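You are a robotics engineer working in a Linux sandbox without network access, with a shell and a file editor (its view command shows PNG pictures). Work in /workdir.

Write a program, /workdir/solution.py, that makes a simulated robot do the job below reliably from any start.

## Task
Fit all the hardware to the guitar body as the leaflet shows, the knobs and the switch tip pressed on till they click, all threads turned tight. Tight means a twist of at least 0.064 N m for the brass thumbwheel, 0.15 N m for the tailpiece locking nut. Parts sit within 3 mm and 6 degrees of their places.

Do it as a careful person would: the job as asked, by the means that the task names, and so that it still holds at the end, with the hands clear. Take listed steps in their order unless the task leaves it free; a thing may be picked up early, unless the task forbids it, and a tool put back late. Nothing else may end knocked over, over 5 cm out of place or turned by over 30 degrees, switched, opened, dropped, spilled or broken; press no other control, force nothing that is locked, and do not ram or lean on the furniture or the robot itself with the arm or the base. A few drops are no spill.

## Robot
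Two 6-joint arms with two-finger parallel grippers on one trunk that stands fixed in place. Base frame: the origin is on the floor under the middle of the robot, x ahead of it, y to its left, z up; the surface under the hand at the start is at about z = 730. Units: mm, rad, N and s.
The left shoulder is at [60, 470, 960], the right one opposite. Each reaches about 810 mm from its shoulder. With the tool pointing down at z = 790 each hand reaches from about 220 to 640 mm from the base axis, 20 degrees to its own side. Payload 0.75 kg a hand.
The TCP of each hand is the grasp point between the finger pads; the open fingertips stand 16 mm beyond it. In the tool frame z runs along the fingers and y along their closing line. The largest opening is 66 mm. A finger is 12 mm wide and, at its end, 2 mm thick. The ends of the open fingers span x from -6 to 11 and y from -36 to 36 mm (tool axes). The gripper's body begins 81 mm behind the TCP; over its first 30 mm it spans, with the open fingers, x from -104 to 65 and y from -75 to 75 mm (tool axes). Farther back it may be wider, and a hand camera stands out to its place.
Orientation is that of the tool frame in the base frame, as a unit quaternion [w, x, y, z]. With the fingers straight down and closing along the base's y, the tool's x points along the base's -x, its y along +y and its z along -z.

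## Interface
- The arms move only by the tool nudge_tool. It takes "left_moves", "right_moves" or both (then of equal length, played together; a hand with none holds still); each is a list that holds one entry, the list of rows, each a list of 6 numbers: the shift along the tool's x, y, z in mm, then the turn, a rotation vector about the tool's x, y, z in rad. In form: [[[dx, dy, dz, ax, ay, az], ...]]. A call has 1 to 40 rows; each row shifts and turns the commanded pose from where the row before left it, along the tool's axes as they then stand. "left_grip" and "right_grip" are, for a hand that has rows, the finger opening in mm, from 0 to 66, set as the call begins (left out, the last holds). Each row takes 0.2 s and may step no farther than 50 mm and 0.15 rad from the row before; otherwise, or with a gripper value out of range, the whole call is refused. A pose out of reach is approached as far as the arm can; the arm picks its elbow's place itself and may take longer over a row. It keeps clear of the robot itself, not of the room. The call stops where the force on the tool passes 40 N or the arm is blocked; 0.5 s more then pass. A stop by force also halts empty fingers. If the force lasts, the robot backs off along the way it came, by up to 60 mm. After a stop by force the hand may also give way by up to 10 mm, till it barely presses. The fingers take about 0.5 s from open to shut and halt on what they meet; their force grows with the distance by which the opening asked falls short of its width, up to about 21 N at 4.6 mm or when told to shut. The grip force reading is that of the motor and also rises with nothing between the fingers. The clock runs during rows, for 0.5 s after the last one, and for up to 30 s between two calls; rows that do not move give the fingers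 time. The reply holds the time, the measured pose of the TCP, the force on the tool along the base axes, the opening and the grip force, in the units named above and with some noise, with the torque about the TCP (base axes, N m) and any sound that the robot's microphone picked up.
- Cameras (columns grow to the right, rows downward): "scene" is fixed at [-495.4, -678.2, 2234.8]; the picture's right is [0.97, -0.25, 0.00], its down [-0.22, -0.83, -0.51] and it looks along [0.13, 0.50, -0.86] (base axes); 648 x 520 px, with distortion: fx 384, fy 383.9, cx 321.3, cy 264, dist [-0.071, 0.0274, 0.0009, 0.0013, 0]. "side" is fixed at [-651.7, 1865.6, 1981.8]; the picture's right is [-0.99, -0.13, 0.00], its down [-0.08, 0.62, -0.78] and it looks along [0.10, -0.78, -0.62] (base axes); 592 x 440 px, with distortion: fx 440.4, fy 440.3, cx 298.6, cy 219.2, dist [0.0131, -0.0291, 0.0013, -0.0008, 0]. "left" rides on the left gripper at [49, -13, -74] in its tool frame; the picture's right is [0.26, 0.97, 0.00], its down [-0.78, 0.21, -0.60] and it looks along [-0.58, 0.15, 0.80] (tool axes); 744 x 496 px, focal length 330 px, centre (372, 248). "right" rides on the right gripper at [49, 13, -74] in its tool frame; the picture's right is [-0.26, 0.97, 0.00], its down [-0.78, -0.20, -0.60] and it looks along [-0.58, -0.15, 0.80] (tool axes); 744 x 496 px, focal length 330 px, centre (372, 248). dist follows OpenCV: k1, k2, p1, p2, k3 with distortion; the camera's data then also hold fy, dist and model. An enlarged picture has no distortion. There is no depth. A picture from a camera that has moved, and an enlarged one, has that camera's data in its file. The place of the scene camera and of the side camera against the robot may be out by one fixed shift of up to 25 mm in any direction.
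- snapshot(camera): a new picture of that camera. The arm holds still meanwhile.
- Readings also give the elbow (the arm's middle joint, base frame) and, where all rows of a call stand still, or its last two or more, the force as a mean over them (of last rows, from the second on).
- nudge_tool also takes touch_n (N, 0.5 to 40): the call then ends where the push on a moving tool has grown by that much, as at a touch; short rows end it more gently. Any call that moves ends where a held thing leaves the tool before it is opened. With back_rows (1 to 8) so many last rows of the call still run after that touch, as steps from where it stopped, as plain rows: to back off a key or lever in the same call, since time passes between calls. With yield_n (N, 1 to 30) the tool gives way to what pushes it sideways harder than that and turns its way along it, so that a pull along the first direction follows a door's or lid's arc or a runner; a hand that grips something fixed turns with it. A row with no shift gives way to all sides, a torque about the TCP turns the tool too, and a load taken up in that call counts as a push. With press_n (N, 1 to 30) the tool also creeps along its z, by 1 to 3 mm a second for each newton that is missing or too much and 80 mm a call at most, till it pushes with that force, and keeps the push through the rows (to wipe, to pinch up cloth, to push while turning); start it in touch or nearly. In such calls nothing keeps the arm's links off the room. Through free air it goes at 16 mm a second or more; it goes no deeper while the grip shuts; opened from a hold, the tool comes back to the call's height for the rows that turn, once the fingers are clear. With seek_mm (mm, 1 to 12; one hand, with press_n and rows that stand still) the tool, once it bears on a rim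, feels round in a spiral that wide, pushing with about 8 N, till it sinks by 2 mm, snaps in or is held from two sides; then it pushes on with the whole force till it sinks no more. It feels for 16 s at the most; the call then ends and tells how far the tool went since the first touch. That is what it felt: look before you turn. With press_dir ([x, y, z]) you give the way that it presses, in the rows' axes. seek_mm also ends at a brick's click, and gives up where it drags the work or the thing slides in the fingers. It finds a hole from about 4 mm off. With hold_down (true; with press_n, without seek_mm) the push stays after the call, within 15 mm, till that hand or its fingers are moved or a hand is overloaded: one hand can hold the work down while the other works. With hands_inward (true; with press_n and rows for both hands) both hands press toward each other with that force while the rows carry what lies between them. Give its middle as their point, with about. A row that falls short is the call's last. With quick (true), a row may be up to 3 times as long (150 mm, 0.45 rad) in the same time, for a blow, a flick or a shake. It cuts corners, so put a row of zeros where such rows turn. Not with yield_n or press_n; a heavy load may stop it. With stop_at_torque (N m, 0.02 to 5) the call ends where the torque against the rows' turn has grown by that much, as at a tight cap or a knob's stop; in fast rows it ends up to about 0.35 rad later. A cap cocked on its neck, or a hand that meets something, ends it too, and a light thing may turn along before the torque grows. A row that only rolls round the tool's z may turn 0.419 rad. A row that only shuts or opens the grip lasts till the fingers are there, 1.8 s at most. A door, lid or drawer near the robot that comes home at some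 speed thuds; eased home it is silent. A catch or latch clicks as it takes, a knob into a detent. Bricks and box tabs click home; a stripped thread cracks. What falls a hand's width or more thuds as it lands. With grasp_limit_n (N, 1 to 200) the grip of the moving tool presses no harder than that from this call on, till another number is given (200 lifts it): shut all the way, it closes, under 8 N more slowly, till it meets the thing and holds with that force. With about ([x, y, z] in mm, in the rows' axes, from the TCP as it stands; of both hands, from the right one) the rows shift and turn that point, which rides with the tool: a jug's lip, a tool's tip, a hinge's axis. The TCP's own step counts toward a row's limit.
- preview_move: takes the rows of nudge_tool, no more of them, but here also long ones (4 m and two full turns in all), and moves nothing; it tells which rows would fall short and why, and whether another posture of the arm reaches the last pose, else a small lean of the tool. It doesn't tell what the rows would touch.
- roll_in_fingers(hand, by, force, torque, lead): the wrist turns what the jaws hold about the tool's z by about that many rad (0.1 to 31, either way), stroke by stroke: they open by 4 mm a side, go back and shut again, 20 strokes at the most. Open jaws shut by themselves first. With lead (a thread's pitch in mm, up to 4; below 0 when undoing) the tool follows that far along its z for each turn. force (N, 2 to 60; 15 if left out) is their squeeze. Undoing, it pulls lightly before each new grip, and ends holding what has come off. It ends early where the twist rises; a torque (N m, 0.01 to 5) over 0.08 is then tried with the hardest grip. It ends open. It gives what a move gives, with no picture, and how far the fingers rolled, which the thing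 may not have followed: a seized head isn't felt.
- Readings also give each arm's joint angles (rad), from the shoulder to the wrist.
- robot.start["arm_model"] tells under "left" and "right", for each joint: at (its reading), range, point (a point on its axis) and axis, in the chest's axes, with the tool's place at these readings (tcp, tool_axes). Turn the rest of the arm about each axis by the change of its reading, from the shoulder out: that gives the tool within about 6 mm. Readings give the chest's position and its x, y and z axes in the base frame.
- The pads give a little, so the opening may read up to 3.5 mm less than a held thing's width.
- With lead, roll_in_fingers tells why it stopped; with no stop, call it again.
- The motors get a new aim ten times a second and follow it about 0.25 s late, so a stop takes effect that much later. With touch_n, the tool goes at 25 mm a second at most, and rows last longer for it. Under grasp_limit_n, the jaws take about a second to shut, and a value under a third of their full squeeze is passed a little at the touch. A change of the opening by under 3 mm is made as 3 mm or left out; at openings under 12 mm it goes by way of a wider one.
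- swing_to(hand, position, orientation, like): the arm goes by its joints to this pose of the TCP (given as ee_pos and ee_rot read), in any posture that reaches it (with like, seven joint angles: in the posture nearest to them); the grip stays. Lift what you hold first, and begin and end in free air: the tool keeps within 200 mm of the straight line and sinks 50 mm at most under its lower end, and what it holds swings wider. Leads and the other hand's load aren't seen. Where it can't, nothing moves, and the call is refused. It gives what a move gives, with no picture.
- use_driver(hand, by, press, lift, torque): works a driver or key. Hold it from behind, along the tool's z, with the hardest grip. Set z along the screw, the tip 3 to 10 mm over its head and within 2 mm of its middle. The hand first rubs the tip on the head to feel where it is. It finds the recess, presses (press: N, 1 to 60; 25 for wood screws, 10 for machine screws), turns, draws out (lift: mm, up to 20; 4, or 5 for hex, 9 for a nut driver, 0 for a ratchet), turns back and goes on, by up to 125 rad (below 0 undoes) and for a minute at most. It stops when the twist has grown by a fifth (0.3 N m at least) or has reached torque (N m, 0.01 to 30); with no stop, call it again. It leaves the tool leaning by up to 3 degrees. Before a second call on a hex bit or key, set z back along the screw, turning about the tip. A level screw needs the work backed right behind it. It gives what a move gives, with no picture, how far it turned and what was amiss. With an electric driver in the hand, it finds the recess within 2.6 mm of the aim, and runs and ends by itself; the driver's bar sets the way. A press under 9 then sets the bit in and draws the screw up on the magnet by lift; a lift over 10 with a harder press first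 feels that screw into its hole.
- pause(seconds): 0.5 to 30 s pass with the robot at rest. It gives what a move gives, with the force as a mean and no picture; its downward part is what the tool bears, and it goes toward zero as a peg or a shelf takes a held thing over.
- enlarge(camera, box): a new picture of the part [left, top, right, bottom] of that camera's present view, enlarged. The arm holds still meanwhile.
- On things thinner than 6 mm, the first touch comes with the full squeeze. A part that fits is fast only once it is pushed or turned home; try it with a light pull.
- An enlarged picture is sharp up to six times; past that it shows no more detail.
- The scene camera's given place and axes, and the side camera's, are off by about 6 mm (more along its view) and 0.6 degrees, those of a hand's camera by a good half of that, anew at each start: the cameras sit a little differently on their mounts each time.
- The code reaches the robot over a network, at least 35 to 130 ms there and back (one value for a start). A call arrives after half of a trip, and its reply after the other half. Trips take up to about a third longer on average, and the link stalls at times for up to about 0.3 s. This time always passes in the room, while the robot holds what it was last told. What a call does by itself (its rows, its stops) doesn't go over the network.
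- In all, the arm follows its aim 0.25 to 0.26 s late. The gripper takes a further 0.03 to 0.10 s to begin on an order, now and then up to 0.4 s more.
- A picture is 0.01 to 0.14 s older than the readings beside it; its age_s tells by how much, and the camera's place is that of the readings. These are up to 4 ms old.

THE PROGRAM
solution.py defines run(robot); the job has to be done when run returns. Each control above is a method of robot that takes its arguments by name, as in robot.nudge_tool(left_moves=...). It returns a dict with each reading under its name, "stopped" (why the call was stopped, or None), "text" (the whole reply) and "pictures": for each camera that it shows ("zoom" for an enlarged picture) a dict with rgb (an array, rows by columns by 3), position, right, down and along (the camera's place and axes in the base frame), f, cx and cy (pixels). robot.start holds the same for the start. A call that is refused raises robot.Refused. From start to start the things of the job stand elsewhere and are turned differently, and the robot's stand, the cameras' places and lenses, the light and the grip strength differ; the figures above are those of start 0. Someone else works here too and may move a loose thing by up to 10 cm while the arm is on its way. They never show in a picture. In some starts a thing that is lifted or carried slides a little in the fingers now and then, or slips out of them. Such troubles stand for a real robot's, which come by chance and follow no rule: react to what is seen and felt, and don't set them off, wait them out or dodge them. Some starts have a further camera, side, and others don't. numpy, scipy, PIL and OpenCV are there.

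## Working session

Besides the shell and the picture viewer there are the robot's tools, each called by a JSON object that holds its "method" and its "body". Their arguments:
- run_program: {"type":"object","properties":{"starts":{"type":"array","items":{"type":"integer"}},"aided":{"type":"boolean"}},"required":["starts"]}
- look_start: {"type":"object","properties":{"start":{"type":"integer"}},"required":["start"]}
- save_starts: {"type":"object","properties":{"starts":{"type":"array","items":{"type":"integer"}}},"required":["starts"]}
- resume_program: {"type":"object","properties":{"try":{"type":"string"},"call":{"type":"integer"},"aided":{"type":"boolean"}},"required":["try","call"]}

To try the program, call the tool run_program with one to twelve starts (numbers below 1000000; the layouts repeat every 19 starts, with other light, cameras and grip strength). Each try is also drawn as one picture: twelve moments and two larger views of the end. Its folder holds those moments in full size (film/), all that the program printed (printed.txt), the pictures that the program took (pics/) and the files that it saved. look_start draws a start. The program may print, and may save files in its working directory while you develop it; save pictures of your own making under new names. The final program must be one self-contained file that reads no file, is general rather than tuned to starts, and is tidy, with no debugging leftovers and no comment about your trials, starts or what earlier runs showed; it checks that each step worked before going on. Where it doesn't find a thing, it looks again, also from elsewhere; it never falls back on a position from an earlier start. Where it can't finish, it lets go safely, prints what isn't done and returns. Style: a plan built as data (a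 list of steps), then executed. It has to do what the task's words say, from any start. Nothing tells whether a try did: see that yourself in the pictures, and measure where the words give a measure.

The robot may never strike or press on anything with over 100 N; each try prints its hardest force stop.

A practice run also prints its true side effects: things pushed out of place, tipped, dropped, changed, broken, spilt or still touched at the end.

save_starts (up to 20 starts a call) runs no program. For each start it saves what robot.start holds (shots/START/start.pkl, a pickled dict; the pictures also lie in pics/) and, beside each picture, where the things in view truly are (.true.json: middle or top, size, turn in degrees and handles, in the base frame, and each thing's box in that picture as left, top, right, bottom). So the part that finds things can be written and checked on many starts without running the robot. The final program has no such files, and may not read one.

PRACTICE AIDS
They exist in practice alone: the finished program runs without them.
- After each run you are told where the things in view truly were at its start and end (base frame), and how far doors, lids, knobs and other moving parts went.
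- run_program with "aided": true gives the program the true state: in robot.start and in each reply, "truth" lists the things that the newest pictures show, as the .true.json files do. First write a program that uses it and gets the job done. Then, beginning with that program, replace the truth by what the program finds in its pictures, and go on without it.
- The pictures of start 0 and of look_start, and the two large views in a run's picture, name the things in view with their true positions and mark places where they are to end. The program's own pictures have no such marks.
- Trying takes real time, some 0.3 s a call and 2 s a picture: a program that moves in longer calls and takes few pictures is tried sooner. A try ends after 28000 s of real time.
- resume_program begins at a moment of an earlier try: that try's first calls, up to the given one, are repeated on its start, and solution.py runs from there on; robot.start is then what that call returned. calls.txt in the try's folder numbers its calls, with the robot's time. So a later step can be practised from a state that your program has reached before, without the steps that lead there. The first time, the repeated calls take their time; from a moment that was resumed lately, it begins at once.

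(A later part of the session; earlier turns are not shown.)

```bash
cd /workdir; cat src/k_job.py; cat dev/y1.py
```

```text
# ----------------------------------------------------------------------------
# The job.
# ----------------------------------------------------------------------------
@dataclass
class Step:
    kind: Kind
    place: tuple
    entry: float        # heights of the part's underside: where it meets its place,
    loose: float        # where it is let go,
    seat: float         # and where it ends
    fasten: str
    colour: str = ""
    twist: float = 0.0      # N m, to make it tight
    pitch: float = 0.0
    push: float = 0.0       # N, to start it onto its place
    snap: float = 0.0       # N, to make it click
    sway: float = 0.0       # how far the push leans round

    def __str__(self):
        return f"{self.colour} {self.kind.name} at {self.place}".strip()


PLAN = [
    *[Step(WHEEL, xy, 62.5, 48.7, 43.7, "screw", twist=0.064, pitch=0.78) for xy in POSTS],
    Step(BRIDGE, (0, 48), 62.5, 49.5, 49.5, "lay"),
    *[Step(SHIM, xy, TOP, 38.5, FLOOR, "sink") for xy in CAVITIES],
    *[Step(PICKUP, xy, TOP, 33.5, 33.5, "lay") for xy in CAVITIES],
    *[Step(SURROUND, xy, 53.0, TOP, TOP, "lay") for xy in CAVITIES],
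    Step(TAILPIECE, (0, 102), 64.0, 45.0, 45.0, "lay"),
    *[Step(NUT, xy, 64.0, 62.6, 56.9, "screw", twist=0.15, pitch=0.9) for xy in STUDS],
    *[Step(KNOB, xy, 54.0, 45.9, 44.5, "click", "white", snap=14) for xy in VOLUME_POTS],
    *[Step(KNOB, xy, 54.0, 45.9, 44.5, "click", "black", snap=14) for xy in TONE_POTS],
    Step(TIP, SWITCH, 59.0, 52.5, 48.5, "click", push=9, snap=11, sway=0.25),
]

EVERYWHERE = grid(-195, 195, -480, 480, 30)
ENDS = np.array([xy for xy in grid(-195, 165, -450, 450, 30)
                 if height_at(BARE, xy) < FLOOR and not -200 < xy[1] < 0])


class Job:
    def __init__(self, robot, plan):
        self.robot, self.left_to_do, self.bench = robot, list(plan), Bench()
        self.arms = [Arm(robot, side) for side in ("left", "right")]
        self.arm = None             # the one at work; the other is parked
        self.last_seen = None       # where a part went missing

    def use(self, arm):
        if self.arm not in (arm, None):
            park(self.arm)
        self.arm = arm
        if not arm.awake:
            wake(arm, self.bench)
        return arm

    def begin(self):
        for arm in self.arms:
            arm.calibrate_mount(self.robot.start["pictures"][arm.side])
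            arm.swing(parked(arm))

    # -- Finding the parts

    def missing(self):
        needed = Counter((step.kind, step.colour) for step in self.left_to_do)
        return needed - Counter((p.kind, p.colour) for p in self.bench.parts if not p.fitted)

    def take_stock(self):
        """Looks, ever farther, till every part that is still needed is known."""
        rounds = [(ENDS, 230), (EVERYWHERE, 230), (EVERYWHERE, 170)]
        if self.last_seen is not None:
            rounds.insert(0, (EVERYWHERE[np.linalg.norm(EVERYWHERE - self.last_seen[:2], axis=1) < 125], 210))
        for places, distance in rounds:
            for arm in sorted(self.arms, key=lambda a: a is not self.arm):
                mine = places[(places[:, 1] > -60) == (arm.side == "left")]
                if len(mine) and self.missing():
                    self.search(self.use(arm), mine, distance)
        self.last_seen = None

    def search(self, arm, places, distance):
        levels = (8, 50) if height_at(BARE, places).max() > FLOOR else (8,)
        found = recognise(tour(arm, self.bench, places, distance), self.bench, self.bench.parts, levels)
        doubtful = []
        for part in sorted(found, key=lambda p: -p.merit):
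            if part.merit > 0.58 and (part.kind, part.colour) in self.missing():
                self.bench.parts.append(part)
            elif part.kind.round and not any(overlap(part, p, 8) for p in self.bench.parts if not p.kind.round):
                doubtful.append(part)
        for part in doubtful[:6]:
            if arm.side == "left" and any(kind.round for kind, _ in self.missing()) or part.merit > 0.45:
                with suppress(Lost):
                    part = self.inspect(part)
                    if (part.kind, part.colour) in self.missing():
                        self.bench.parts.append(part)

    def inspect(self, part):
        """Looks at a small part closely from two sides: what it is, how it lies, and where its hole is."""
        arm = self.use(self.arms[int(part.middle[1] < -60)])
        for attempt in range(2):
            axis = unit(part.T[:3, 2] * (1, 1, 0))
            ways = (axis, -axis) if abs(part.T[2, 2]) < 0.6 else heading(np.array([0.6, 2.6]) + attempt)
            views = [peer(arm, self.bench, part.middle, 25, 0.85 * way - EZ) for way in ways]
            part = identify(views, part.middle, self.bench.heights(loose=False))
            if part.merit > 0.3 and not is_false(views, part) and orient(views, part):
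                return part
        raise Lost(f"no part is to be seen at {part.middle.round()}")

    def part_for(self, step):
        self.take_stock()
        parts = [p for p in self.bench.parts if (p.kind, p.colour) == (step.kind, step.colour) and not p.fitted]
        if not parts:
            raise Trouble(f"no {step.kind.name} is to be found")
        return min(parts, key=lambda p: norm(p.middle[:2] - step.place))

    # -- Fitting one part

    def seat_of(self, step):
        """A surround goes where its pickup is; all else where the leaflet says."""
        for part in self.bench.parts:
            if step.kind is SURROUND and part.kind is PICKUP and part.fitted and norm(part.T[:2, 3] - step.place) < 3:
                return pose((*part.T[:2, 3], step.seat), about_axis(2, np.arctan2(part.T[1, 0], part.T[0, 0])))
        return pose((*step.place, step.seat))

    def carry(self, step, part):
        """Brings a part onto its place, by way of other places where one hold won't do."""
        for _ in range(7):
            if part.kind in CAPS and not part.oriented and abs(part.T[2, 2]) < 0.6:
                seen = self.inspect(part)
                part.kind, part.T, part.colour, part.oriented = seen.kind, seen.T, seen.colour, True
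                if (part.kind, part.colour) != (step.kind, step.colour):
                    raise Trouble(f"that is a {part.kind.name}")
            route = Route(self.arms, self.bench, part, at_height(self.seat_of(step), step.loose))
            arm = self.use(route.arm)
            if pick(route, self.bench, part):
                T, home = route.next_stop()
                if home:
                    insert(arm, self.bench, T, step.entry, step.push)
                    lower(arm, T, 2.5)
                    return
                set_down(arm, self.bench, T)
        raise Trouble(f"the {part.kind.name} doesn't get to its place")

    def fit(self, step):
        part = self.part_for(step)
        try:
            if norm(part.T[:2, 3] - step.place) > 2.5 or part.T[2, 3] > step.entry - 1:
                self.carry(step, part)
            getattr(self, step.fasten)(step, part)
        except Lost:
            self.last_seen = part.middle
            self.bench.parts.remove(part)
            raise
        part.fitted = True

    def measure(self, step, part):
        """Sees how a part sits on its place. Tells whether it is home."""
        arm, seat = self.arm, self.seat_of(step)
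        arm.grip(66)
        zoom = zoom_on(arm, self.bench, part)
        part.T = seat @ min(spins(part.kind), key=lambda S: norm(gap(seat @ S, part.T)[3:])) if not part.kind.round else seat
        fits = [fit_edges([zoom], part.kind.edges, at_height(part.T, z), [0.7, 0.7, rise, lean, lean, 0.03], (16, 10, 6, 4, 3, 2))
                for z, rise, lean in ((step.seat, 0.3, 0.006), (step.seat, 2, 0.04), (step.loose + 2, 2, 0.04))]
        fit = max(fits, key=lambda f: f.support + 0.06 * (f is fits[0]))
        if fit.support < 0.35:
            raise Lost(f"the {step} isn't to be seen there")
        off, part.T = gap(part.T, fit.T), fit.T
        self.dev = zoom, fit, off
        return norm(off[:2]) < 2.2 and (abs(off[2]) < 1.5 or part.kind is TIP) and norm(off[3:5]) < 4 * DEG

    def tamp(self, part, point, forces, sway=0.0):
        """Presses on a point with the tips of the shut fingers. Gives the height at which they rest."""
        space = Space(self.bench, part, width=0)
        poses = pose(point) @ spins(KNOB) @ np.array([poke(a * DEG) for a in range(-42, 49, 6) if a])[:, None]
        costs = np.array([space.costs(arm, poses) + 0.3 * (arm is not self.arm) for arm in self.arms])
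        best = np.unravel_index(costs.argmin(), costs.shape)
        if np.isinf(costs[best]):
            raise Trouble(f"no hand can press on the {part.kind.name}")
        arm, T = self.use(self.arms[best[0]]), poses[best[1:]]
        tip = apply(inverse(T), point)
        hover(arm, T, 20, grip=0)
        look(arm, self.bench)
        reach(arm, shifted(T, 4 * EZ), tip, (1.0, 2))
        for depth in (-1, -3):
            arm.move(shifted(T, depth * EZ), 2, tip, learn=0)
        arm.press(forces, tip, point[:2], sway)
        height = apply(arm.tool, tip)[2]
        arm.ease()
        arm.move(shifted(T, HOVER * EZ), 8)
        return height

    def lay(self, step, part):
        if self.arm.held:
            self.arm.press([3], part.T[:3, 3])
            let_go(self.arm, self.bench)
        for _ in range(3):
            if self.measure(step, part):
                return
            kind = part.kind
            top = apply(part.T, kind.points * (0.9 if kind is SURROUND else 0.6) + (kind.height + kind.crown) * EZ)
            self.tamp(part, top[top[:, 2].argmax()], [8])
        raise Trouble(f"the {step} doesn't lie flat")

    def sink(self, step, part):
        """The fingers don't fit in the cavity: the part is let down into it and then pressed flat."""
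        if self.arm.held:
            let_go(self.arm, self.bench)
        part.T, top = self.seat_of(step), step.seat + part.kind.height
        for x in (0, 20, -20, 0):
            height = self.tamp(part, np.r_[step.place, top] + x * EX, [6]) - top
            if height < -2:
                raise Lost(f"the {step} isn't there")
            if height < 1.3 and x == 0:
                return
        raise Trouble(f"the {step} doesn't lie flat")

    def click(self, step, part):
        """Presses a part on, first while it is held and then, if it hasn't clicked, with the fingertips."""
        arm, forces = self.arm, step.snap * np.array([0.6, 0.85, 1, 1.1, 1.2, 1.3])
        if arm.held and not arm.clicks:
            with suppress(Trouble):
                arm.press(forces, apply(part.T, 1.5 * part.kind.middle), step.place, step.sway)
        if arm.held:
            let_go(arm, self.bench)
        for harder in (1.1, 1.3, 1.7):
            if not any(arm.clicks for arm in self.arms):
                self.tamp(part, np.r_[step.place, step.loose + part.kind.height], harder * forces, step.sway)
        if not self.measure(step, part) or not any(arm.clicks for arm in self.arms):
            raise Trouble(f"the {step} doesn't click home")

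    def screw(self, step, part):
        if self.arm.held:
            self.arm.press([3], part.T[:3, 3])
            let_go(self.arm, self.bench)
        part.T = self.seat_of(step)
        screwing = Screwing(self.arms, self.bench, step, part)
        self.use(screwing.arm)
        if not screwing.work():
            print(f"{step}: it turns no farther, but the twist could not be felt")

    # -- The whole

    def recover(self):
        """Puts down what the hand still holds, and brings the hand clear."""
        arm = self.arm
        if arm.held and grips(arm, arm.held.kind):
            space = Space(self.bench, arm.held)
            stops, costs = map(np.array, zip(*space.stages(arm.held.kind)))
            set_down(arm, self.bench, best_stop(arm, space, stops, costs)[0])
        elif arm.held:
            arm.held, self.last_seen = None, arm.tool[:3, 3]
        arm.grip(min(arm.opening + 10, 66))
        rise(arm)

    def work(self):
        self.begin()
        while self.left_to_do:
            step = self.left_to_do[0]
            for arm in self.arms:
                arm.clicks = 0
            for _ in range(6):
                try:
                    self.fit(step)
                    break
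                except Trouble as trouble:
                    print(f"{step}: {trouble}")
                    with suppress(Trouble):
                        self.recover()
            else:
                break
            self.left_to_do.pop(0)
        park(self.arm)


def run(robot):
    job = Job(robot, PLAN)
    job.work()
    for step in job.left_to_do:
        print("not done:", step)
VERBOSE = False
def r1(v, n=1): return np.round(np.asarray(v, float), n).tolist()
def tl(T): return int(round(np.degrees(np.arccos(np.clip(-T[2,2],-1,1)))*(1 if T[2,0]<0 else -1)))
ROB = []
def say(*a): print(f'[{ROB[0].n} {ROB[0].t:.0f}s]', *a, file=DETAIL, flush=True)
DETAIL = open('detail.txt', 'a')
def over(name, z, kind, T): overlay(f'{z.pic:03d}{name}', z, [(moved(kind.edges(apply(inverse(T), z.T[:3,3]), .25), T), (0,255,0), None)])
def tr(kind):
    rep = next((e[4] for e in LOG[::-1] if e[0] == 'call'), {}); a = ARMS[0]
    if not rep.get('truth') or kind is None: return ''
    c = CENTRE[START % 19]; p = held_at(a)[:2, 3] if a.held else a.tool[:2, 3]
    t = [(norm(np.array(t['centre'][:2]) - c - p), t) for t in rep['truth'] if kind.name in t['name']]
    if not t: return 'T-'
    t = min(t, key=lambda x: x[0])[1]
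    return 'T%s t%d' % (r1(np.array(t['centre']) - (*c, 739 + (kind.height + kind.crown) / 2)), t['tilt'])
CENTRE = {k: v for ks, v in [((0,), (449,-50)), ((1,4,10,14,18), (449,50)), ((2,), (499,0)), ((3,8,9), (549,0)), ((5,), (499,-50)), ((6,11,12,15), (449,0)), ((7,), (449,100)), ((13,), (499,100)), ((16,), (499,50)), ((17,), (549,100))] for k in ks}
ARMS = [None]; KIND = [None]; START = int(os.getcwd().split('start')[1].split('_')[0])
def wrapf(name, after=None, before=None, cls=None):
    f = getattr(cls, name) if cls else globals()[name]
    def g(*a, **k):
        b = before(*a, **k) if before else None
        r = f(*a, **k)
        if after: after(r, b, *a, **k)
        return r
    setattr(cls, name, g) if cls else globals().__setitem__(name, g)
def _ch(r, b, arm):
    z, f = r; d = gap(b, arm.held.T); say('  hold', r1(d[:3]), r1(np.degrees(d[3:])), 'sup %.2f' % f.support, 'w', arm.opening, 'p', z.pic, r1(held_at(arm)[:3, 3]), tr(arm.held.kind)); over('hold', z, arm.held.kind, f.T)
wrapf('check_hold', _ch, lambda arm: arm.held.T.copy())
def _fp(r, b, views, kind, T, ground, reaches):
    if reaches[0] == 10: say('  seen', kind.name, r1(r.middle), r1(r.T[:3,2],2), 'merit %.2f' % r.merit, 'p', views[0].pic); over('seen', views[0], kind, r.T)
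wrapf('fit_part', _fp)
def _id(r, b, views, middle, g):
    say('  identify', r1(middle), '->', r.colour, r.kind.name, r1(r.middle), r1(r.T[:3,2],2), '%.2f' % r.merit, [s and round(float(s),2) for s in hole_signs(views, r)])
    for v in views: over('id', v, r.kind, r.T)
wrapf('identify', _id)
wrapf('pick', None, lambda route, bench, part: say(' PICK', part.kind.name, r1(part.middle), route.arm.side, 'tilt', tl(route.tool), 'cost %.1f' % route.cost))
wrapf('set_down', None, lambda arm, bench, T: say(' STAGE', r1(T[:3,3]), r1(T[:3,2],2), 'tilt', tl(T @ inverse(arm.held.T))))
wrapf('insert', None, lambda arm, bench, T, *e: say(' INSERT', 'tilt', tl(T @ inverse(arm.held.T))))
wrapf('reach', lambda r, b, arm, T, about=PAD, *a, **k: say('  reach', r1(apply(arm.tool, about) - apply(T, about)), 'n', ROB[0].n - b), lambda *a, **k: ROB[0].n)
wrapf('bring', lambda r, b, arm, T, *a, **k: say('   bring', r1(T[:3,3]), 'miss', r1(held_at(arm)[:3,3] - T[:3,3]), 'z %.1f' % held_at(arm)[2,3], 'Fz %.0f' % arm.force[2], 'CLICK' * arm.clicks, tr(KIND[0])))
_send0 = Arm.send
def _press(arm, forces, about, *more):
    def send(a, aims, *x, **k):
        _send0(a, aims, *x, **k); say('   press', r1(forces[min(n[0], len(forces) - 1)]), r1(apply(arm.tool, about)), 'F', r1(arm.force,0), 'CLICK' * arm.clicks, tr(KIND[0])); n[0] += 1
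    n = [0]; arm.send = send.__get__(arm)
    try: _press0(arm, forces, about, *more)
    finally: del arm.send
_press0 = Arm.press; Arm.press = _press
def _me(r, b, job, step, part):
    z, f, off = job.dev; say('  measure', r1(off[:3]), r1(np.degrees(off[3:])), 'sup %.2f' % f.support, r, 'p', z.pic, tr(KIND[0])); over('meas', z, part.kind, f.T)
wrapf('measure', _me, cls=Job)
wrapf('tamp', lambda r, b, job, part, point, *force: say('  tamp', r1(point), '-> %.1f' % r), cls=Job)
wrapf('search', lambda r, b, job, *a: say(' SEARCH', [(p.kind.name[-5:], r1(p.middle,0), round(float(p.merit),2)) for p in job.bench.parts if p not in b], 'missing', [k.name for k,_ in job.missing()]), lambda job, *a: list(job.bench.parts), cls=Job)
wrapf('stroke', lambda r, b, *a: say(' STROKE', r[0].side, 'tilt', tl(r[1][0]), 'deg', 7.5 * (len(r[1]) - 1)))
def _fit(job, step): say('STEP', step); keep_state(job); KIND[0] = step.kind
def keep_state(job): _P(open(f'state{ROB[0].n}.pkl', 'wb')).dump(job)
wrapf('fit', None, _fit, cls=Job)
class Done(Exception): pass
TROUBLES = []
def _rec(job):
    e = __import__('sys').exc_info()[1]; say('RECOVER', e); TROUBLES.append(e)
    if len(TROUBLES) > MAXT or sum('to be found' in str(t) for t in TROUBLES) > 0: raise Done('guard')
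wrapf('recover', None, _rec, cls=Job)
MAXT = 4
def _guard(arm, *a, **k):
    ARMS[0] = arm
    if time.time() - T0 > CAP or os.path.exists('/workdir/STOP'): raise Done('time')
T0, CAP = time.time(), 2400 if START < 1000 else 5400
wrapf('send', None, _guard, cls=Arm)
def _ga(r, b, s):
    v, f = s.dev; say('   gauge %.1f -> %.1f' % (b, s.z), r1(f.T[:3,3] - (*s.step.place, 0)), 'sup %.2f' % f.support, 'p', v.pic, tr(KIND[0]))
    if f.support < 0.6: over('gauge', v, s.step.kind, f.T)
wrapf('gauge', _ga, lambda s: s.z, cls=Screwing)
def yaw(s):
    rep = next((e[4] for e in LOG[::-1] if e[0] == 'call'), {})
    t = [t for t in rep.get('truth', []) if s.step.kind.name in t['name'] and norm(np.array(t['centre'][:2]) - CENTRE[START % 19] - s.step.place) < 12]
    return 'yaw %d' % t[0]['yaw'] if t else ''
def _st(s, lift): say('   stroke', s.notch, 'z %.1f' % s.z, 'pad', r1(apply(s.arm.tool, PAD) - apply(s.at(s.notch), PAD)), 'tw %.2f' % s.arm.twist, yaw(s)) if lift < 2 else 0
wrapf('turn_back', None, _st, cls=Screwing)
wrapf('wring', lambda r, b, s: say('   wring', [int(100 * t) for t in s.devtwists[2:]], 'pad', r1(apply(s.arm.tool, PAD) - apply(s.at(s.notch), PAD)), yaw(s)), cls=Screwing)
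wrapf('work', lambda r, b, s: say('   screwed', r, yaw(s)), cls=Screwing)
def _rd(r, b, arm, reply):
    h = reply['text'].partition('heard')[2].split('\n')[0]
    if h: say('   HEARD', h[:80])
wrapf('read', _rd, cls=Arm)
_look2 = look
def look(arm, bench, search=False):
    T = arm.tool; v = _look2(arm, bench, search); d = gap(T, arm.tool)
    say('  look', arm.side[0], 'p', v.pic, 'sup %.2f' % v.fit.support, 'n', v.fit.count, r1(d[:3]), 'sd', r1(np.sqrt(np.diag(v.fit.cov))[:3], 2), '' if v.located else 'NOT LOCATED'); return v
_print = print
def print(*a, **k):
    if 'file' not in k and str(a[0]).startswith('  look'): return
    _print(*a, **k)
SUBSETS = [range(17), (0,1,2), (9,10,11), (16,12,14), (3,4,5,6,7,8)]
def _fit2(job, step):
    if len(PLAN) - len(job.left_to_do) >= job.count: raise Done
wrapf('fit', None, _fit2, cls=Job)
def run(robot):
    ROB.append(Tap(robot)); s = START; t0 = time.time()
    sub = list(SUBSETS[(s // 19) % 5 if s < 1000 else 0])
    try:
        job = Job(ROB[0], [PLAN[k] for k in sub + [k for k in range(17) if k not in sub]]); job.count = len(sub); job.work()
        print('left:', [str(x) for x in job.left_to_do][:2])
    except Done as e: print('ended', e)
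    except Exception: traceback.print_exc(limit=-3, file=__import__('sys').stdout)
    print('rss', __import__('resource').getrusage(0).ru_maxrss // 1024, 'calls', ROB[0].n, 'pics', ROB[0].pic, 't', ROB[0].t, 'real %.0f' % (time.time() - t0), 'cpu %.0f' % time.process_time()); save_log()
```

```bash
cd /workdir; cat src/d_arm.py src/j_handle.py
```

```text
# ----------------------------------------------------------------------------
# One arm: its kinematics, what its readings are off by, and how its soft joints are led.
# ----------------------------------------------------------------------------
JOINTS = [0, 1, 3, 4, 5, 6]
DOWN = np.diag([-1.0, 1.0, -1.0])
LEAST_BEND = 0.36                                           # of the elbow; straighter is out of reach
FRICTION = np.array([5.3, 5, 5, 1.5, 1.2, 4.3]) * 1e-3      # how far an aim must lead an unloaded joint
LEAST_STEP = np.array([1.5, 1.5, 1.5, 0, 0, 1.5]) * 1e-3
DROOP = np.array([0, 40, 29, 150, 45, 0]) * 1e-6            # for each mm of the hand's lever
STIFFNESS = np.array([43, 265, 227, 10.4, 37, 10.4]) * 1e3  # N mm / rad
WRIST_FRICTION = 0.085                                      # N m
LOCAL_ERROR = np.array([0.9, 0.9, 0.7, 0.004, 0.004, 0.004])
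# The robot keeps these balls about its hand off the plate that it stands on, and off its waists.
BALLS = np.array([(-4, 0, -19, 73), (-2, 39, -84, 72), (-2, -39, -84, 72), (-97, 0, -119, 50), (0, 0, -200, 77)])
PLATE_FRONT, PLATE_TOP, WAIST_RADIUS, WAIST_TOP = 147, 820, 72, 891


def about_axis(k, a):
    """Rotation matrices about the k-th axis."""
    a = np.asarray(a, float)
    R = np.zeros(a.shape + (3, 3))
    i, j = (k + 1) % 3, (k + 2) % 3
    R[..., k, k] = 1
    R[..., i, i] = R[..., j, j] = np.cos(a)
    R[..., j, i] = np.sin(a)
    R[..., i, j] = -np.sin(a)
    return R


def pointing(azimuth, tilt):
    """Tool axes for fingers that lean from straight down toward an azimuth, closing level."""
    return about_axis(2, azimuth) @ about_axis(1, -np.asarray(tilt, float)) @ DOWN


def frame_of(picture):
    axes = np.array([picture["right"], picture["down"], picture["along"]]).T
    return pose(picture["position"], Rotation.from_matrix(axes).as_matrix())


class Chain:
    """Waist, shoulder, elbow and a ball wrist, with all angles counted right-handed."""

    def __init__(self, model, chest):
        point = np.array(model["point"])[JOINTS] + chest
        mirror = np.sign(model["axis"][0][2])
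        self.sign = np.array([mirror, 1, 1, mirror, 1, mirror])
        self.start = np.array(model["at"])[JOINTS] * self.sign
        self.limits = np.sort(np.array(model["range"])[JOINTS] * self.sign[:, None], axis=1)
        self.shoulder = point[1]
        upper = (point[2] - point[1]) @ about_axis(2, self.start[0])
        self.upper, self.crook = norm(upper), np.arctan2(upper[0], upper[2]) - self.start[1]
        self.fore, self.hand = norm(point[4] - point[2]), norm(np.array(model["tcp"]) + chest - point[4])
        self.keep_off = 12.0

    def links(self, q):
        """For one set of joint angles or many: the tool's pose, and each joint's axis and a point on it."""
        q = np.moveaxis(q, -1, 0)
        waist = about_axis(2, q[0])
        fore = waist @ about_axis(1, q[1] + q[2])
        rolled = fore @ about_axis(2, q[3])
        R = rolled @ about_axis(1, q[4]) @ about_axis(2, q[5])
        elbow = self.shoulder + self.upper * (waist @ about_axis(1, q[1] + self.crook))[..., 2]
        wrist = elbow + self.fore * fore[..., 2]
        axes = [EZ, waist[..., 1], waist[..., 1], fore[..., 2], rolled[..., 1], R[..., 2]]
        return poses_of(wrist + self.hand * R[..., 2], R), axes, [self.shoulder] * 2 + [elbow] + [wrist] * 3

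    def forward(self, q):
        return self.links(q)[0]

    def jacobian(self, q, point=(0, 0, 0)):
        """How a point, given in the tool's frame, shifts and turns with each joint."""
        T, axes, points = self.links(q)
        return np.hstack([cross(axes, apply(T, point) - points), axes]).T

    def inverse(self, T):
        """Joint angles for one pose or many; the elbow is straight where they are too far."""
        R = T[..., :3, :3]
        wrist = T[..., :3, 3] - self.hand * R[..., 2] - self.shoulder
        a, b = self.upper, self.fore
        bend = np.arccos(np.clip(((wrist ** 2).sum(-1) - a * a - b * b) / (2 * a * b), -1, 1))
        waist = np.arctan2(wrist[..., 1], wrist[..., 0])
        lean = (np.arctan2(np.hypot(wrist[..., 0], wrist[..., 1]), wrist[..., 2])
                - np.arctan2(b * np.sin(bend), a + b * np.cos(bend)))
        M = np.swapaxes(about_axis(2, waist) @ about_axis(1, lean + bend), -1, -2) @ R
        return np.stack([waist, lean - self.crook, bend + self.crook, np.arctan2(M[..., 1, 2], M[..., 0, 2]),
                         np.arccos(np.clip(M[..., 2, 2], -1, 1)), np.arctan2(M[..., 2, 1], -M[..., 2, 0])], -1)

    def room(self, q):
        """How far, in rad or 100 mm, joint angles are from a limit, a stretched posture or the robot itself."""
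        inside = np.minimum(q - self.limits[:, 0], self.limits[:, 1] - q).min(-1) - 0.05
        x, y, z = np.moveaxis(carried(self.forward(q), BALLS[:, :3]), -1, 0)
        aside = np.hypot(x - self.shoulder[0], y - self.shoulder[1]) - WAIST_RADIUS
        clear = np.minimum(np.hypot(short_of(PLATE_FRONT, x), short_of(PLATE_TOP, z)),
                           np.hypot(short_of(0, aside), short_of(WAIST_TOP, z))) - BALLS[:, 3]
        return np.minimum.reduce([inside, q[..., 2] - self.crook - LEAST_BEND, q[..., 4] - 0.3,
                                  1.5 - abs(q[..., 3]), (clear.min(-1) - self.keep_off) / 100])


class Arm:
    def __init__(self, robot, side):
        self.robot, self.side = robot, side
        self.chain = Chain(robot.start["arm_model"][side], np.array(robot.start["chest position"]).round(-1))
        self.q = self.chain.start.copy()                # as read
        self.aim = self.q.copy()                        # as commanded
        self.command = self.chain.forward(self.aim)
        self.slack = np.zeros((2, 6))                   # learnt: more lead, going back and forth
        self.opening = robot.start[side + "_gripper_width"]
        self.force, self.torque, self.heard = np.zeros(3), np.zeros(3), ""
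        self.held, self.awake, self.clicks = None, False, 0
        self.mount = inverse(self.chain.forward(self.q)) @ frame_of(robot.start["pictures"][side])
        self.given_mount = self.mount
        # The error of the readings: joint offsets, the base's place in the work frame, an
        # offset of the tool, and a remainder that holds only near where it was seen.
        self.error = np.zeros(21)
        self.error[6:9] = -450, 0, -739
        self.cov = np.diag(np.r_[0.06, 0.015, 0.015, [0.05] * 3, 100, 100, 12,
                                 [0.8] * 3, [0.004] * 3, LOCAL_ERROR] ** 2)
        self.seen_at = self.q

    # -- Where the tool truly is

    def tool_at(self, q, error=None):
        e = self.error if error is None else error
        T = self.chain.forward(q + e[:6]) @ pose(e[9:12], rot(e[12:15]))
        return pose(T[:3, 3] + e[6:9] + e[15:18], rot(e[18:]) @ T[:3, :3])

    @property
    def tool(self):
        return self.tool_at(self.q)

    def joints_for(self, T):
        e, T = self.error, np.array(T)
        T[..., :3, 3] -= e[6:9] + e[15:18]
        T[..., :3, :3] = rot(-e[18:]) @ T[..., :3, :3]
        return self.chain.inverse(T @ inverse(pose(e[9:12], rot(e[12:15])))) - e[:6]

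    def room(self, T):
        return self.chain.room(self.joints_for(T))

    def doubt(self):
        """Ages the remainder. Gives how the tool's pose hangs on the error, and its covariance."""
        keep = np.r_[np.ones(15), np.full(6, 0.97 * np.exp(-norm(self.q - self.seen_at) / 0.8))]
        self.error, self.seen_at = self.error * keep, self.q
        self.cov = self.cov * np.outer(keep, keep) + np.diag((1 - keep ** 2) * np.r_[np.zeros(15), LOCAL_ERROR ** 2])
        T = self.tool
        H = np.array([gap(T, self.tool_at(self.q, self.error + 1e-5 * e)) for e in np.eye(21)]).T / 1e-5
        return H, H @ self.cov @ H.T

    def correct(self, H, prior, T, posterior):
        """Takes in that the tool was seen at pose T."""
        gain = self.cov @ H.T @ np.linalg.inv(prior)
        for _ in range(3):
            self.error = self.error + gain @ gap(self.tool, T)
        self.cov = self.cov - gain @ (prior - posterior) @ gain.T

    # -- Calls to the robot

    def read(self, reply):
        """Takes a reply's readings. Joints, elbow and tool together give finer angles than each."""
        value = {k[len(self.side) + 1:]: np.array(v) for k, v in reply.items() if k.startswith(self.side + "_")}
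        q = value["joint angles"][JOINTS] * self.chain.sign
        T, axes, points = self.chain.links(q)
        measured = pose(value["ee_pos"], Rotation.from_quat(np.roll(value["ee_rot"], -1)).as_matrix())
        elbow = cross(axes, points[2] - np.array(points)).T * (np.arange(6) < 2)
        noise = np.r_[[4e-4] * 6, [0.08] * 3, [8e-4] * 3, [0.08] * 3]
        A = np.vstack([np.eye(6), self.chain.jacobian(q), elbow]) / noise[:, None]
        b = np.r_[np.zeros(6), gap(T, measured), value["elbow"] - points[2]] / noise
        self.q = q + np.linalg.lstsq(A, b, rcond=None)[0]
        self.opening = float(value["gripper_width"])
        self.force = value.get("mean force", value["contact_force"])
        self.torque = value["wrist_torque"]
        self.heard = reply["text"]
        self.clicks += any(sound in reply["text"].partition("heard")[2] for sound in ("snap", "click"))
        return reply

    def rows_for(self, aims):
        """Rows that lead through these aims. What rounding leaves out of one row goes into the next."""
        rows = []
        for aim in aims:
            goal = self.chain.forward(aim)
            step = gap(self.command, goal)
            count = int(max(norm(step[:3]) / 49, norm(step[3:]) / 0.148)) + 1
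            for left in range(count, 0, -1):
                local = inverse(self.command) @ blend(self.command, goal, 1 / left)
                row = np.r_[local[:3, 3].round(1), rotvec(local[:3, :3]).round(4)]
                row *= norm(step[:3]) > 0.09 or norm(step[3:]) > 1e-4
                self.command = self.command @ pose(row[:3], rot(row[3:]))
                rows.append(row.tolist())
        return rows

    def call(self, control, **arguments):
        try:
            return getattr(self.robot, control)(**arguments)
        except self.robot.Refused as refusal:
            raise Trouble(f"{control} was refused: {refusal}") from None

    def send(self, aims, grip=None):
        """Plays these aims as rows."""
        rows = self.rows_for(aims)
        options = {} if grip is None else {self.side + "_grip": float(np.clip(grip, 0, 66))}
        try:
            for first in range(0, len(rows), 40):
                reply = self.read(self.call("nudge_tool", **{self.side + "_moves": [rows[first:first + 40]]}, **options))
                if reply["stopped"]:
                    raise Trouble(f"the {self.side} arm was stopped: {reply['stopped']}")
                if "out of reach" in reply["text"]:
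                    self.chain.keep_off += 6 * ("body" in reply["text"])
                    raise Trouble(f"the {self.side} arm fell short")
        except Trouble:
            self.stand()
            raise
        self.aim = np.array(aims[-1])

    def swing(self, q):
        """Goes to these joint angles by an absolute command, so that the aim is known."""
        T = self.chain.forward(q)
        like = np.insert(q * self.chain.sign, 2, 0.0)
        self.read(self.call("swing_to", hand=self.side, position=T[:3, 3].tolist(), like=like.tolist(),
                            orientation=np.roll(Rotation.from_matrix(T[:3, :3]).as_quat(), 1).tolist()))
        self.aim, self.command = np.array(q), T

    def holding(self, q, way=0):
        """The aim that brings joints to these angles the given way, or holds them there at ease."""
        droop = DROOP * self.chain.jacobian(q, (0, 0, -130))[2]
        lead = FRICTION + 0.38 * abs(droop) + np.diff(self.slack, axis=0)[0] / 2
        return q + droop + self.slack.mean(0) + way * lead

    def stand(self):
        """Takes up again after a stop, which leaves the aim unknown."""
        self.aim, self.command = self.q, self.chain.forward(self.q)
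        with suppress(Trouble):
            self.swing(self.holding(self.q))

    def ease(self, grip=None):
        """Stops pushing."""
        self.send([self.holding(self.q)], grip)

    def grip(self, opening):
        self.send([self.aim], opening)

    # -- Moves

    def follow(self, path, grip=None, learn=0.2):
        """Leads the joints through these angles, each by what its friction takes."""
        aims, last, way = [], self.q, np.zeros(6)
        for q in path:
            moves = abs(q - last) > np.where(np.sign(q - last) == way, 0, LEAST_STEP)
            way, last = np.where(moves, np.sign(q - last), way), np.where(moves, q, last)
            aims.append(self.holding(last, way))
        self.send(aims + aims[-1:], grip)
        lesson = learn * np.clip(last - self.q, -0.01, 0.01) * np.array([way < 0, way > 0])
        self.slack = np.clip(self.slack + lesson, -0.007, 0.007)

    def line(self, T, step=12.0, about=(0, 0, 0)):
        """Joint angles along a straight way from here to pose T, easing out at its end."""
        pivot = pose(about)
        start, goal = self.tool @ pivot, T @ pivot
        way = gap(start, goal)
        count = int(np.ceil(1.5 * max(norm(way[:3]) / step, norm(way[3:]) / 0.13, 0.1)))
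        shares = np.arange(1, count + 1) / count
        shares = 1.5 * shares - 0.5 * shares ** 3
        path = self.joints_for([blend(start, goal, s) @ inverse(pivot) for s in shares])
        if self.chain.room(path).min() < -0.2 or abs(np.diff(np.vstack([self.q, path]), axis=0)).max() > 1.0:
            raise Trouble(f"the {self.side} arm can't reach there")
        # The wrist makes up for waist and elbow moves that are too small to be made well.
        idle = (abs(path - self.q).max(0) < 0.004) & np.array([1, 0, 1, 0, 0, 0], bool)
        J = self.chain.jacobian(self.q, about)[[0, 1, 2, 5]]
        path[:, ~idle] += (path - self.q)[:, idle] @ (np.linalg.pinv(J[:, ~idle]) @ J[:, idle]).T
        path[:, idle] = self.q[idle]
        return path

    def move(self, T, step=12.0, about=(0, 0, 0), **how):
        self.follow(self.line(T, step, about), **how)

    def press(self, forces, about, over=None, sway=0.0):
        """Pushes down through a point of the tool with these forces in turn, till something clicks.

        The point is drawn over a given place, so that the push stays straight. With sway, the
        push leans round in a circle, which works a tight part down where it would jam."""
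        leans = [0 * EZ] + list(sway * heading(np.arange(12 if sway else 0) * np.pi / 4)) + [0 * EZ]
        for force in forces:
            J = self.chain.jacobian(self.q + self.error[:6], about)[:3]
            give = J.T / STIFFNESS[:, None]
            bends = force * (np.array(leans) - EZ) @ give.T
            if over is not None:
                miss = np.clip(over - apply(self.tool, about)[:2], -3, 3)
                bends += give @ np.linalg.solve(J @ give, np.r_[miss, 0])
            aims = self.holding(self.q, np.tanh(bends / 0.002)) + bends
            self.send([*np.linspace(self.aim, aims[0], 4)[1:3], *aims])
            if self.clicks:
                return

    @property
    def twist(self):
        """The torque about the upright with which a thing in the fingers resists being screwed down."""
        axis = self.tool[:3, 2]
        return (self.torque @ axis + WRIST_FRICTION) / axis[2]

    # -- Pictures

    def view(self, box=None, f=None):
        """A picture of the hand's camera, posed in the work frame, with the fingers masked."""
        if box is None:
            picture = self.call("snapshot", camera=self.side)["pictures"][self.side]
        else:
            picture = self.call("enlarge", camera=self.side, box=box)["pictures"]["zoom"]
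        view = View(picture, self.mount, min(f / picture["f"], 1.0) if f else 1.0)
        view.hidden = view.mask(finger_solids(self.opening), view.f / 130)
        view.T = self.tool @ self.mount
        return view

    def calibrate_mount(self, picture):
        """Finds how the camera sits on the hand from where it sees the open fingers. Tells how well it fits."""
        view, E, fits = View(picture, self.given_mount), finger_edges(self.opening), []
        for nearer in (0, -4, 4, -8, 8, -12, 12):
            guess = pose(view.T[:3, 2] * nearer)
            shift, _ = best_shift(view, moved(E, guess), 36)
            guess = shifted(guess, view.T[:3, :3] @ np.r_[shift, 0] * 100 / view.f)
            fits.append(fit_edges([view], E, guess, [5] * 3 + [0.004] * 3, (10, 5, 3, 2, 2), mean=np.eye(4), noise=0.5))
        fit = max(fits, key=lambda f: f.support)
        self.mount = view.T = inverse(fit.T) @ self.given_mount
        view.hidden = view.mask(finger_solids(66), 18)
        self.open_view = view
        return fit.support


# ----------------------------------------------------------------------------
# Taking parts up, and putting them down, on or in.
# ----------------------------------------------------------------------------
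PAD = np.array([PAD_X, 0, FINGER_END])
PECKS = [np.zeros(3)] * 4 + [r * heading(np.array(a * np.pi / 3)) for r in (1.3, 2.4) for a in (0, 3, 1, 4, 2, 5)]


class Lost(Trouble):
    """A part isn't where it was thought to be."""


def reach(arm, T, about=PAD, within=(1.6, 0.8), grip=None):
    """Moves to pose T, and goes again while the readings show it off sideways or in height."""
    for _ in range(4):
        arm.move(T, 5, about, grip=grip)
        miss = apply(arm.tool, about) - apply(T, about)
        if norm(miss[:2]) < within[0] and abs(miss[2]) < within[1]:
            break
    return miss


def descend(arm, T, up=EZ):
    """Brings the open fingers down round a part to pose T, in steps, so as not to bear on anything."""
    height = (apply(arm.tool, PAD) - apply(T, PAD)) @ up
    for h in np.linspace(height, 3, int(max(height + 3, 0) / 9) + 1)[1:]:
        arm.move(shifted(T, h * up), 6, PAD, learn=0.1)
        if (apply(arm.tool, PAD) - apply(T, PAD)) @ up > h + 5:
            raise Trouble("the fingers meet something on their way down")
    if reach(arm, T)[2] > 3.5:
        raise Trouble("the fingers don't get down")


def hover(arm, T, height, grip=None):
    T = shifted(T, height * EZ)
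    travel(arm, T, grip)
    arm.move(T)


def zoom_on(arm, bench, part):
    look(arm, bench)
    return close_up(arm, apply(inverse(arm.tool) @ part.T, part.kind.corners))


def grips(arm, kind):
    return -3.6 < arm.opening - kind.width < 3


def pick(route, bench, part):
    """Takes a part up as planned. Tells False if it lies so differently that a new plan is needed."""
    arm, kind = route.arm, part.kind
    hover(arm, backed_off(route.tool), 0, grip=66)
    zoom = zoom_on(arm, bench, part)
    seen = fit_part([zoom], kind, slid([zoom], kind, part.T, 6)[0], bench.heights(part, loose=False), (10, 6, 4, 3, 2))
    if seen.merit < 0.3 or is_false([zoom], seen):
        raise Lost(f"the {kind.name} isn't at {part.middle.round()}")
    shift = seen.middle - part.middle
    turn = turn_onto(part.T[:3, 2], seen.T[:3, 2]) if kind.round else gap(part.T, seen.T)[3:]
    T = shifted(turned(route.tool, turn, part.middle), shift)
    part.T = seen.T
    if kind in CAPS and not part.oriented and orient([zoom], part) and part.T is not seen.T:
        return False
    if norm(shift) > 6 or norm(turn) > 0.2 or np.isinf(route.space.costs(arm, T)):
        return False
    up = unit(EZ - T[2, 1] * T[:3, 1])
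    reach(arm, shifted(T, (kind.height + 6) * up), within=(2.5, 4), grip=route.space.opening(T))
    descend(arm, T, up)
    arm.grip(0)
    if not grips(arm, kind):
        raise Lost(f"the fingers shut on {arm.opening} mm, not on the {kind.name}")
    bench.parts.remove(part)
    part.T = squared(kind, inverse(arm.tool) @ part.T, EY)
    part.T[1, 3] -= part.middle[1]
    arm.held = part
    arm.move(shifted(arm.tool, 22 * up), 5)
    check_hold(arm)
    return True


def check_hold(arm):
    """Sees how the held part lies between the fingers."""
    part, kind = arm.held, arm.held.kind
    if not grips(arm, kind):
        raise Trouble(f"the {kind.name} has left the fingers")
    zoom = close_up(arm, apply(part.T, kind.corners))
    zoom.T = arm.mount
    askew = 0.015 + norm(part.T[1, [0, 2]])
    fits = []
    for slide, pitch in [(0 * EZ, 0)] + list(product((0 * EZ, 4 * EZ, 4 * EX, -4 * EX), (-0.2, 0, 0.2))):
        T = shifted(turned(part.T, pitch * EY, PAD - 3 * EZ), slide)
        fits.append(fit_edges([zoom], kind.edges, T, [2, 0.7, 2, askew, 0.08, askew], (16, 10, 6, 4, 3, 2),
                              about=apply(T, kind.middle)))
        if fits[0].support > 0.7:
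            break
    fit = max(fits, key=lambda f: f.support + 0.05 * (f is fits[0]))
    if fit.support > 0.35:
        part.T = squared(kind, fit.T, EY)
    return zoom, fit


def held_at(arm):
    return arm.tool @ arm.held.T


def bring(arm, T, step, learn=0.2):
    """Moves the held part to pose T."""
    arm.move(T @ inverse(arm.held.T), step, arm.held.T[:3, 3], learn=learn)


def at_height(T, z):
    return shifted(T, (z - T[2, 3]) * EZ)


def lower(arm, T, beyond):
    """Lowers the held part toward pose T and a little beyond, till it bears on something."""
    goal = held_at(arm)[2, 3]
    while goal > T[2, 3] - beyond and held_at(arm)[2, 3] - goal < 3:
        goal = max(goal - 4, T[2, 3] - beyond)
        bring(arm, at_height(T, goal), 2, learn=0)


def let_go(arm, bench):
    part, arm.held = arm.held, None
    part.T = arm.tool @ part.T
    bench.parts.append(part)
    arm.ease()
    arm.grip(Space(bench, part).opening(arm.tool))
    arm.move(shifted(arm.tool, HOVER * EZ), 6)


def set_down(arm, bench, T):
    part = arm.held
    hover(arm, T @ inverse(part.T), 14)
    look(arm, bench)
    check_hold(arm)
    bring(arm, shifted(T, 4 * EZ), 4)
    lower(arm, T, 2)
    let_go(arm, bench)
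    part.T = shifted(T, (part.middle - apply(T, part.kind.middle)) * (1, 1, 0))


def insert(arm, bench, T, entry, push):
    """Pecks with the held part at the height where it meets its place, till it slips on or in.

    A part that fits tightly gets a push with each peck."""
    part, mouth, drop = arm.held, at_height(T, entry), entry - T[2, 3]
    sunk = entry - min(1.2, drop - 1.3)
    hover(arm, mouth @ inverse(part.T), 10)
    for k, aside in enumerate(PECKS):
        if k % 2 == 0:
            look(arm, bench)
            check_hold(arm)
        bring(arm, shifted(mouth, aside + 3 * EZ), 4)
        bring(arm, shifted(mouth, aside - 3.2 * EZ), 2, learn=0)
        if push:
            arm.press((0.7 * push, push), apply(part.T, part.kind.middle), (T[:3, 3] + aside)[:2])
        if held_at(arm)[2, 3] < sunk:
            bring(arm, shifted(mouth, -(4 + push / 3) * EZ), 2, learn=0)
            check_hold(arm)
            underside = apply(held_at(arm), part.kind.points)
            if underside[:, 2].max() < sunk + 0.2 - push / 8 and norm((underside.mean(0) - T[:3, 3])[:2]) < drop:
                return
        bring(arm, shifted(mouth, 8 * EZ), 6, learn=0.1)
    raise Trouble(f"the {part.kind.name} doesn't go into its place")


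class Screwing:
    """One hand's strokes that turn a part down its thread till it is tight."""
    RESISTS = 0.095     # N m; a twist that stands out from the reading's noise

    def __init__(self, arms, bench, step, part):
        space = Space(bench, part)
        self.arm, self.poses = stroke(arms, space, part, (0,) if part.kind is WHEEL else (2, 4.8))
        self.wide = min(space.opening(T) for T in self.poses)
        self.bench, self.step, self.z, self.notch = bench, step, step.loose, 0
        self.idle = [0.0] * 8       # the twists that are read while the part turns freely

    def at(self, notch, above=-0.5):
        return shifted(self.poses[notch], max(self.z + above - self.step.seat, 0) * EZ)

    def gauge(self):
        """Looks how high the part stands. Gives the notches by which it can still be turned."""
        step, view = self.step, look(self.arm, self.bench)
        fits = [fit_edges([view], step.kind.edges, pose((*step.place, z)), [0.3, 0.3, 3, 0.01, 0.01, 0.01], (6, 4, 3, 2))
                for z in np.r_[self.z, np.linspace(step.seat, step.loose, 4)]]
        fit = max(fits, key=lambda f: f.support + 0.03 * (f is fits[0]))
        self.dev = view, fit
        if view.located and fit.support < 0.25:
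            raise Lost(f"the {step} isn't to be seen there")
        if view.located and fit.support > 0.45:
            self.z = max(fit.T[2, 3], step.seat)
        return (self.z - step.seat) / step.pitch * FULL_TURN

    def take_hold(self):
        descend(self.arm, self.at(0))
        self.arm.grip(0)
        if not grips(self.arm, self.step.kind):
            raise Trouble(f"the fingers shut on {self.arm.opening} mm, not on the {self.step}")

    def turn(self, notches):
        path = []
        while len(path) < notches and self.notch < len(self.poses) - 1:
            self.notch += 1
            self.z = max(self.z - self.step.pitch / FULL_TURN, self.step.seat)
            path.append(self.at(self.notch))
        self.arm.follow(self.arm.joints_for(path), learn=0)

    def turn_back(self, lift):
        """Opens, and goes back to the stroke's beginning at this height above it. Gives the stroke's length."""
        notches, self.notch = self.notch, 0
        self.arm.ease(grip=self.wide)
        path = [self.at(notches, above) for above in np.linspace(1, lift, int(lift / 4) + 2)]
        self.arm.follow(self.arm.joints_for(path + [self.at(k, lift) for k in range(notches)[::-1]]), learn=0)
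        return notches

    def run_down(self):
        """Long strokes, up to most of a turn from the seat. Gives the notches that are left."""
        for _ in range(9):
            left = self.gauge()
            notches = int(min(left - 0.7 * FULL_TURN, 2 * FULL_TURN))
            if notches < 0.4 * FULL_TURN:
                return left
            while notches > 3:
                self.take_hold()
                self.turn(notches)
                self.idle.append(self.arm.twist)
                notches -= self.turn_back(1.5)
        raise Trouble(f"the {self.step} doesn't screw down")

    def wring(self):
        """One short stroke, which ends soon after the part resists. Gives the highest twist."""
        self.take_hold()
        twists = [0.0, 0.0]
        while self.notch < min(12, len(self.poses) - 1) and twists[-2] < self.RESISTS:
            self.turn(2)
            twists.append(self.arm.twist - np.mean(self.idle))
        self.devtwists = twists
        return max(twists)

    def work(self):
        """Tells whether the part has resisted the twist asked for, again and again."""
        hover(self.arm, self.at(0), 14, grip=self.wide)
        left, proof = self.run_down() + 0.25 * FULL_TURN, 0.0
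        while True:
            twist = self.wring()
            proof = proof + min(twist / (1.35 * self.step.twist), 1) ** 2 if twist > self.RESISTS else proof / 2
            left -= self.notch
            if left < (0 if proof >= 4 else -1.5 * FULL_TURN):
                break
            self.turn_back(self.step.kind.height + 2)
        self.arm.ease(grip=self.wide)
        self.arm.move(self.at(self.notch, 16), 6)
        if self.gauge() > FULL_TURN:
            raise Trouble(f"the {self.step} stops short of its seat")
        return proof >= 4
```

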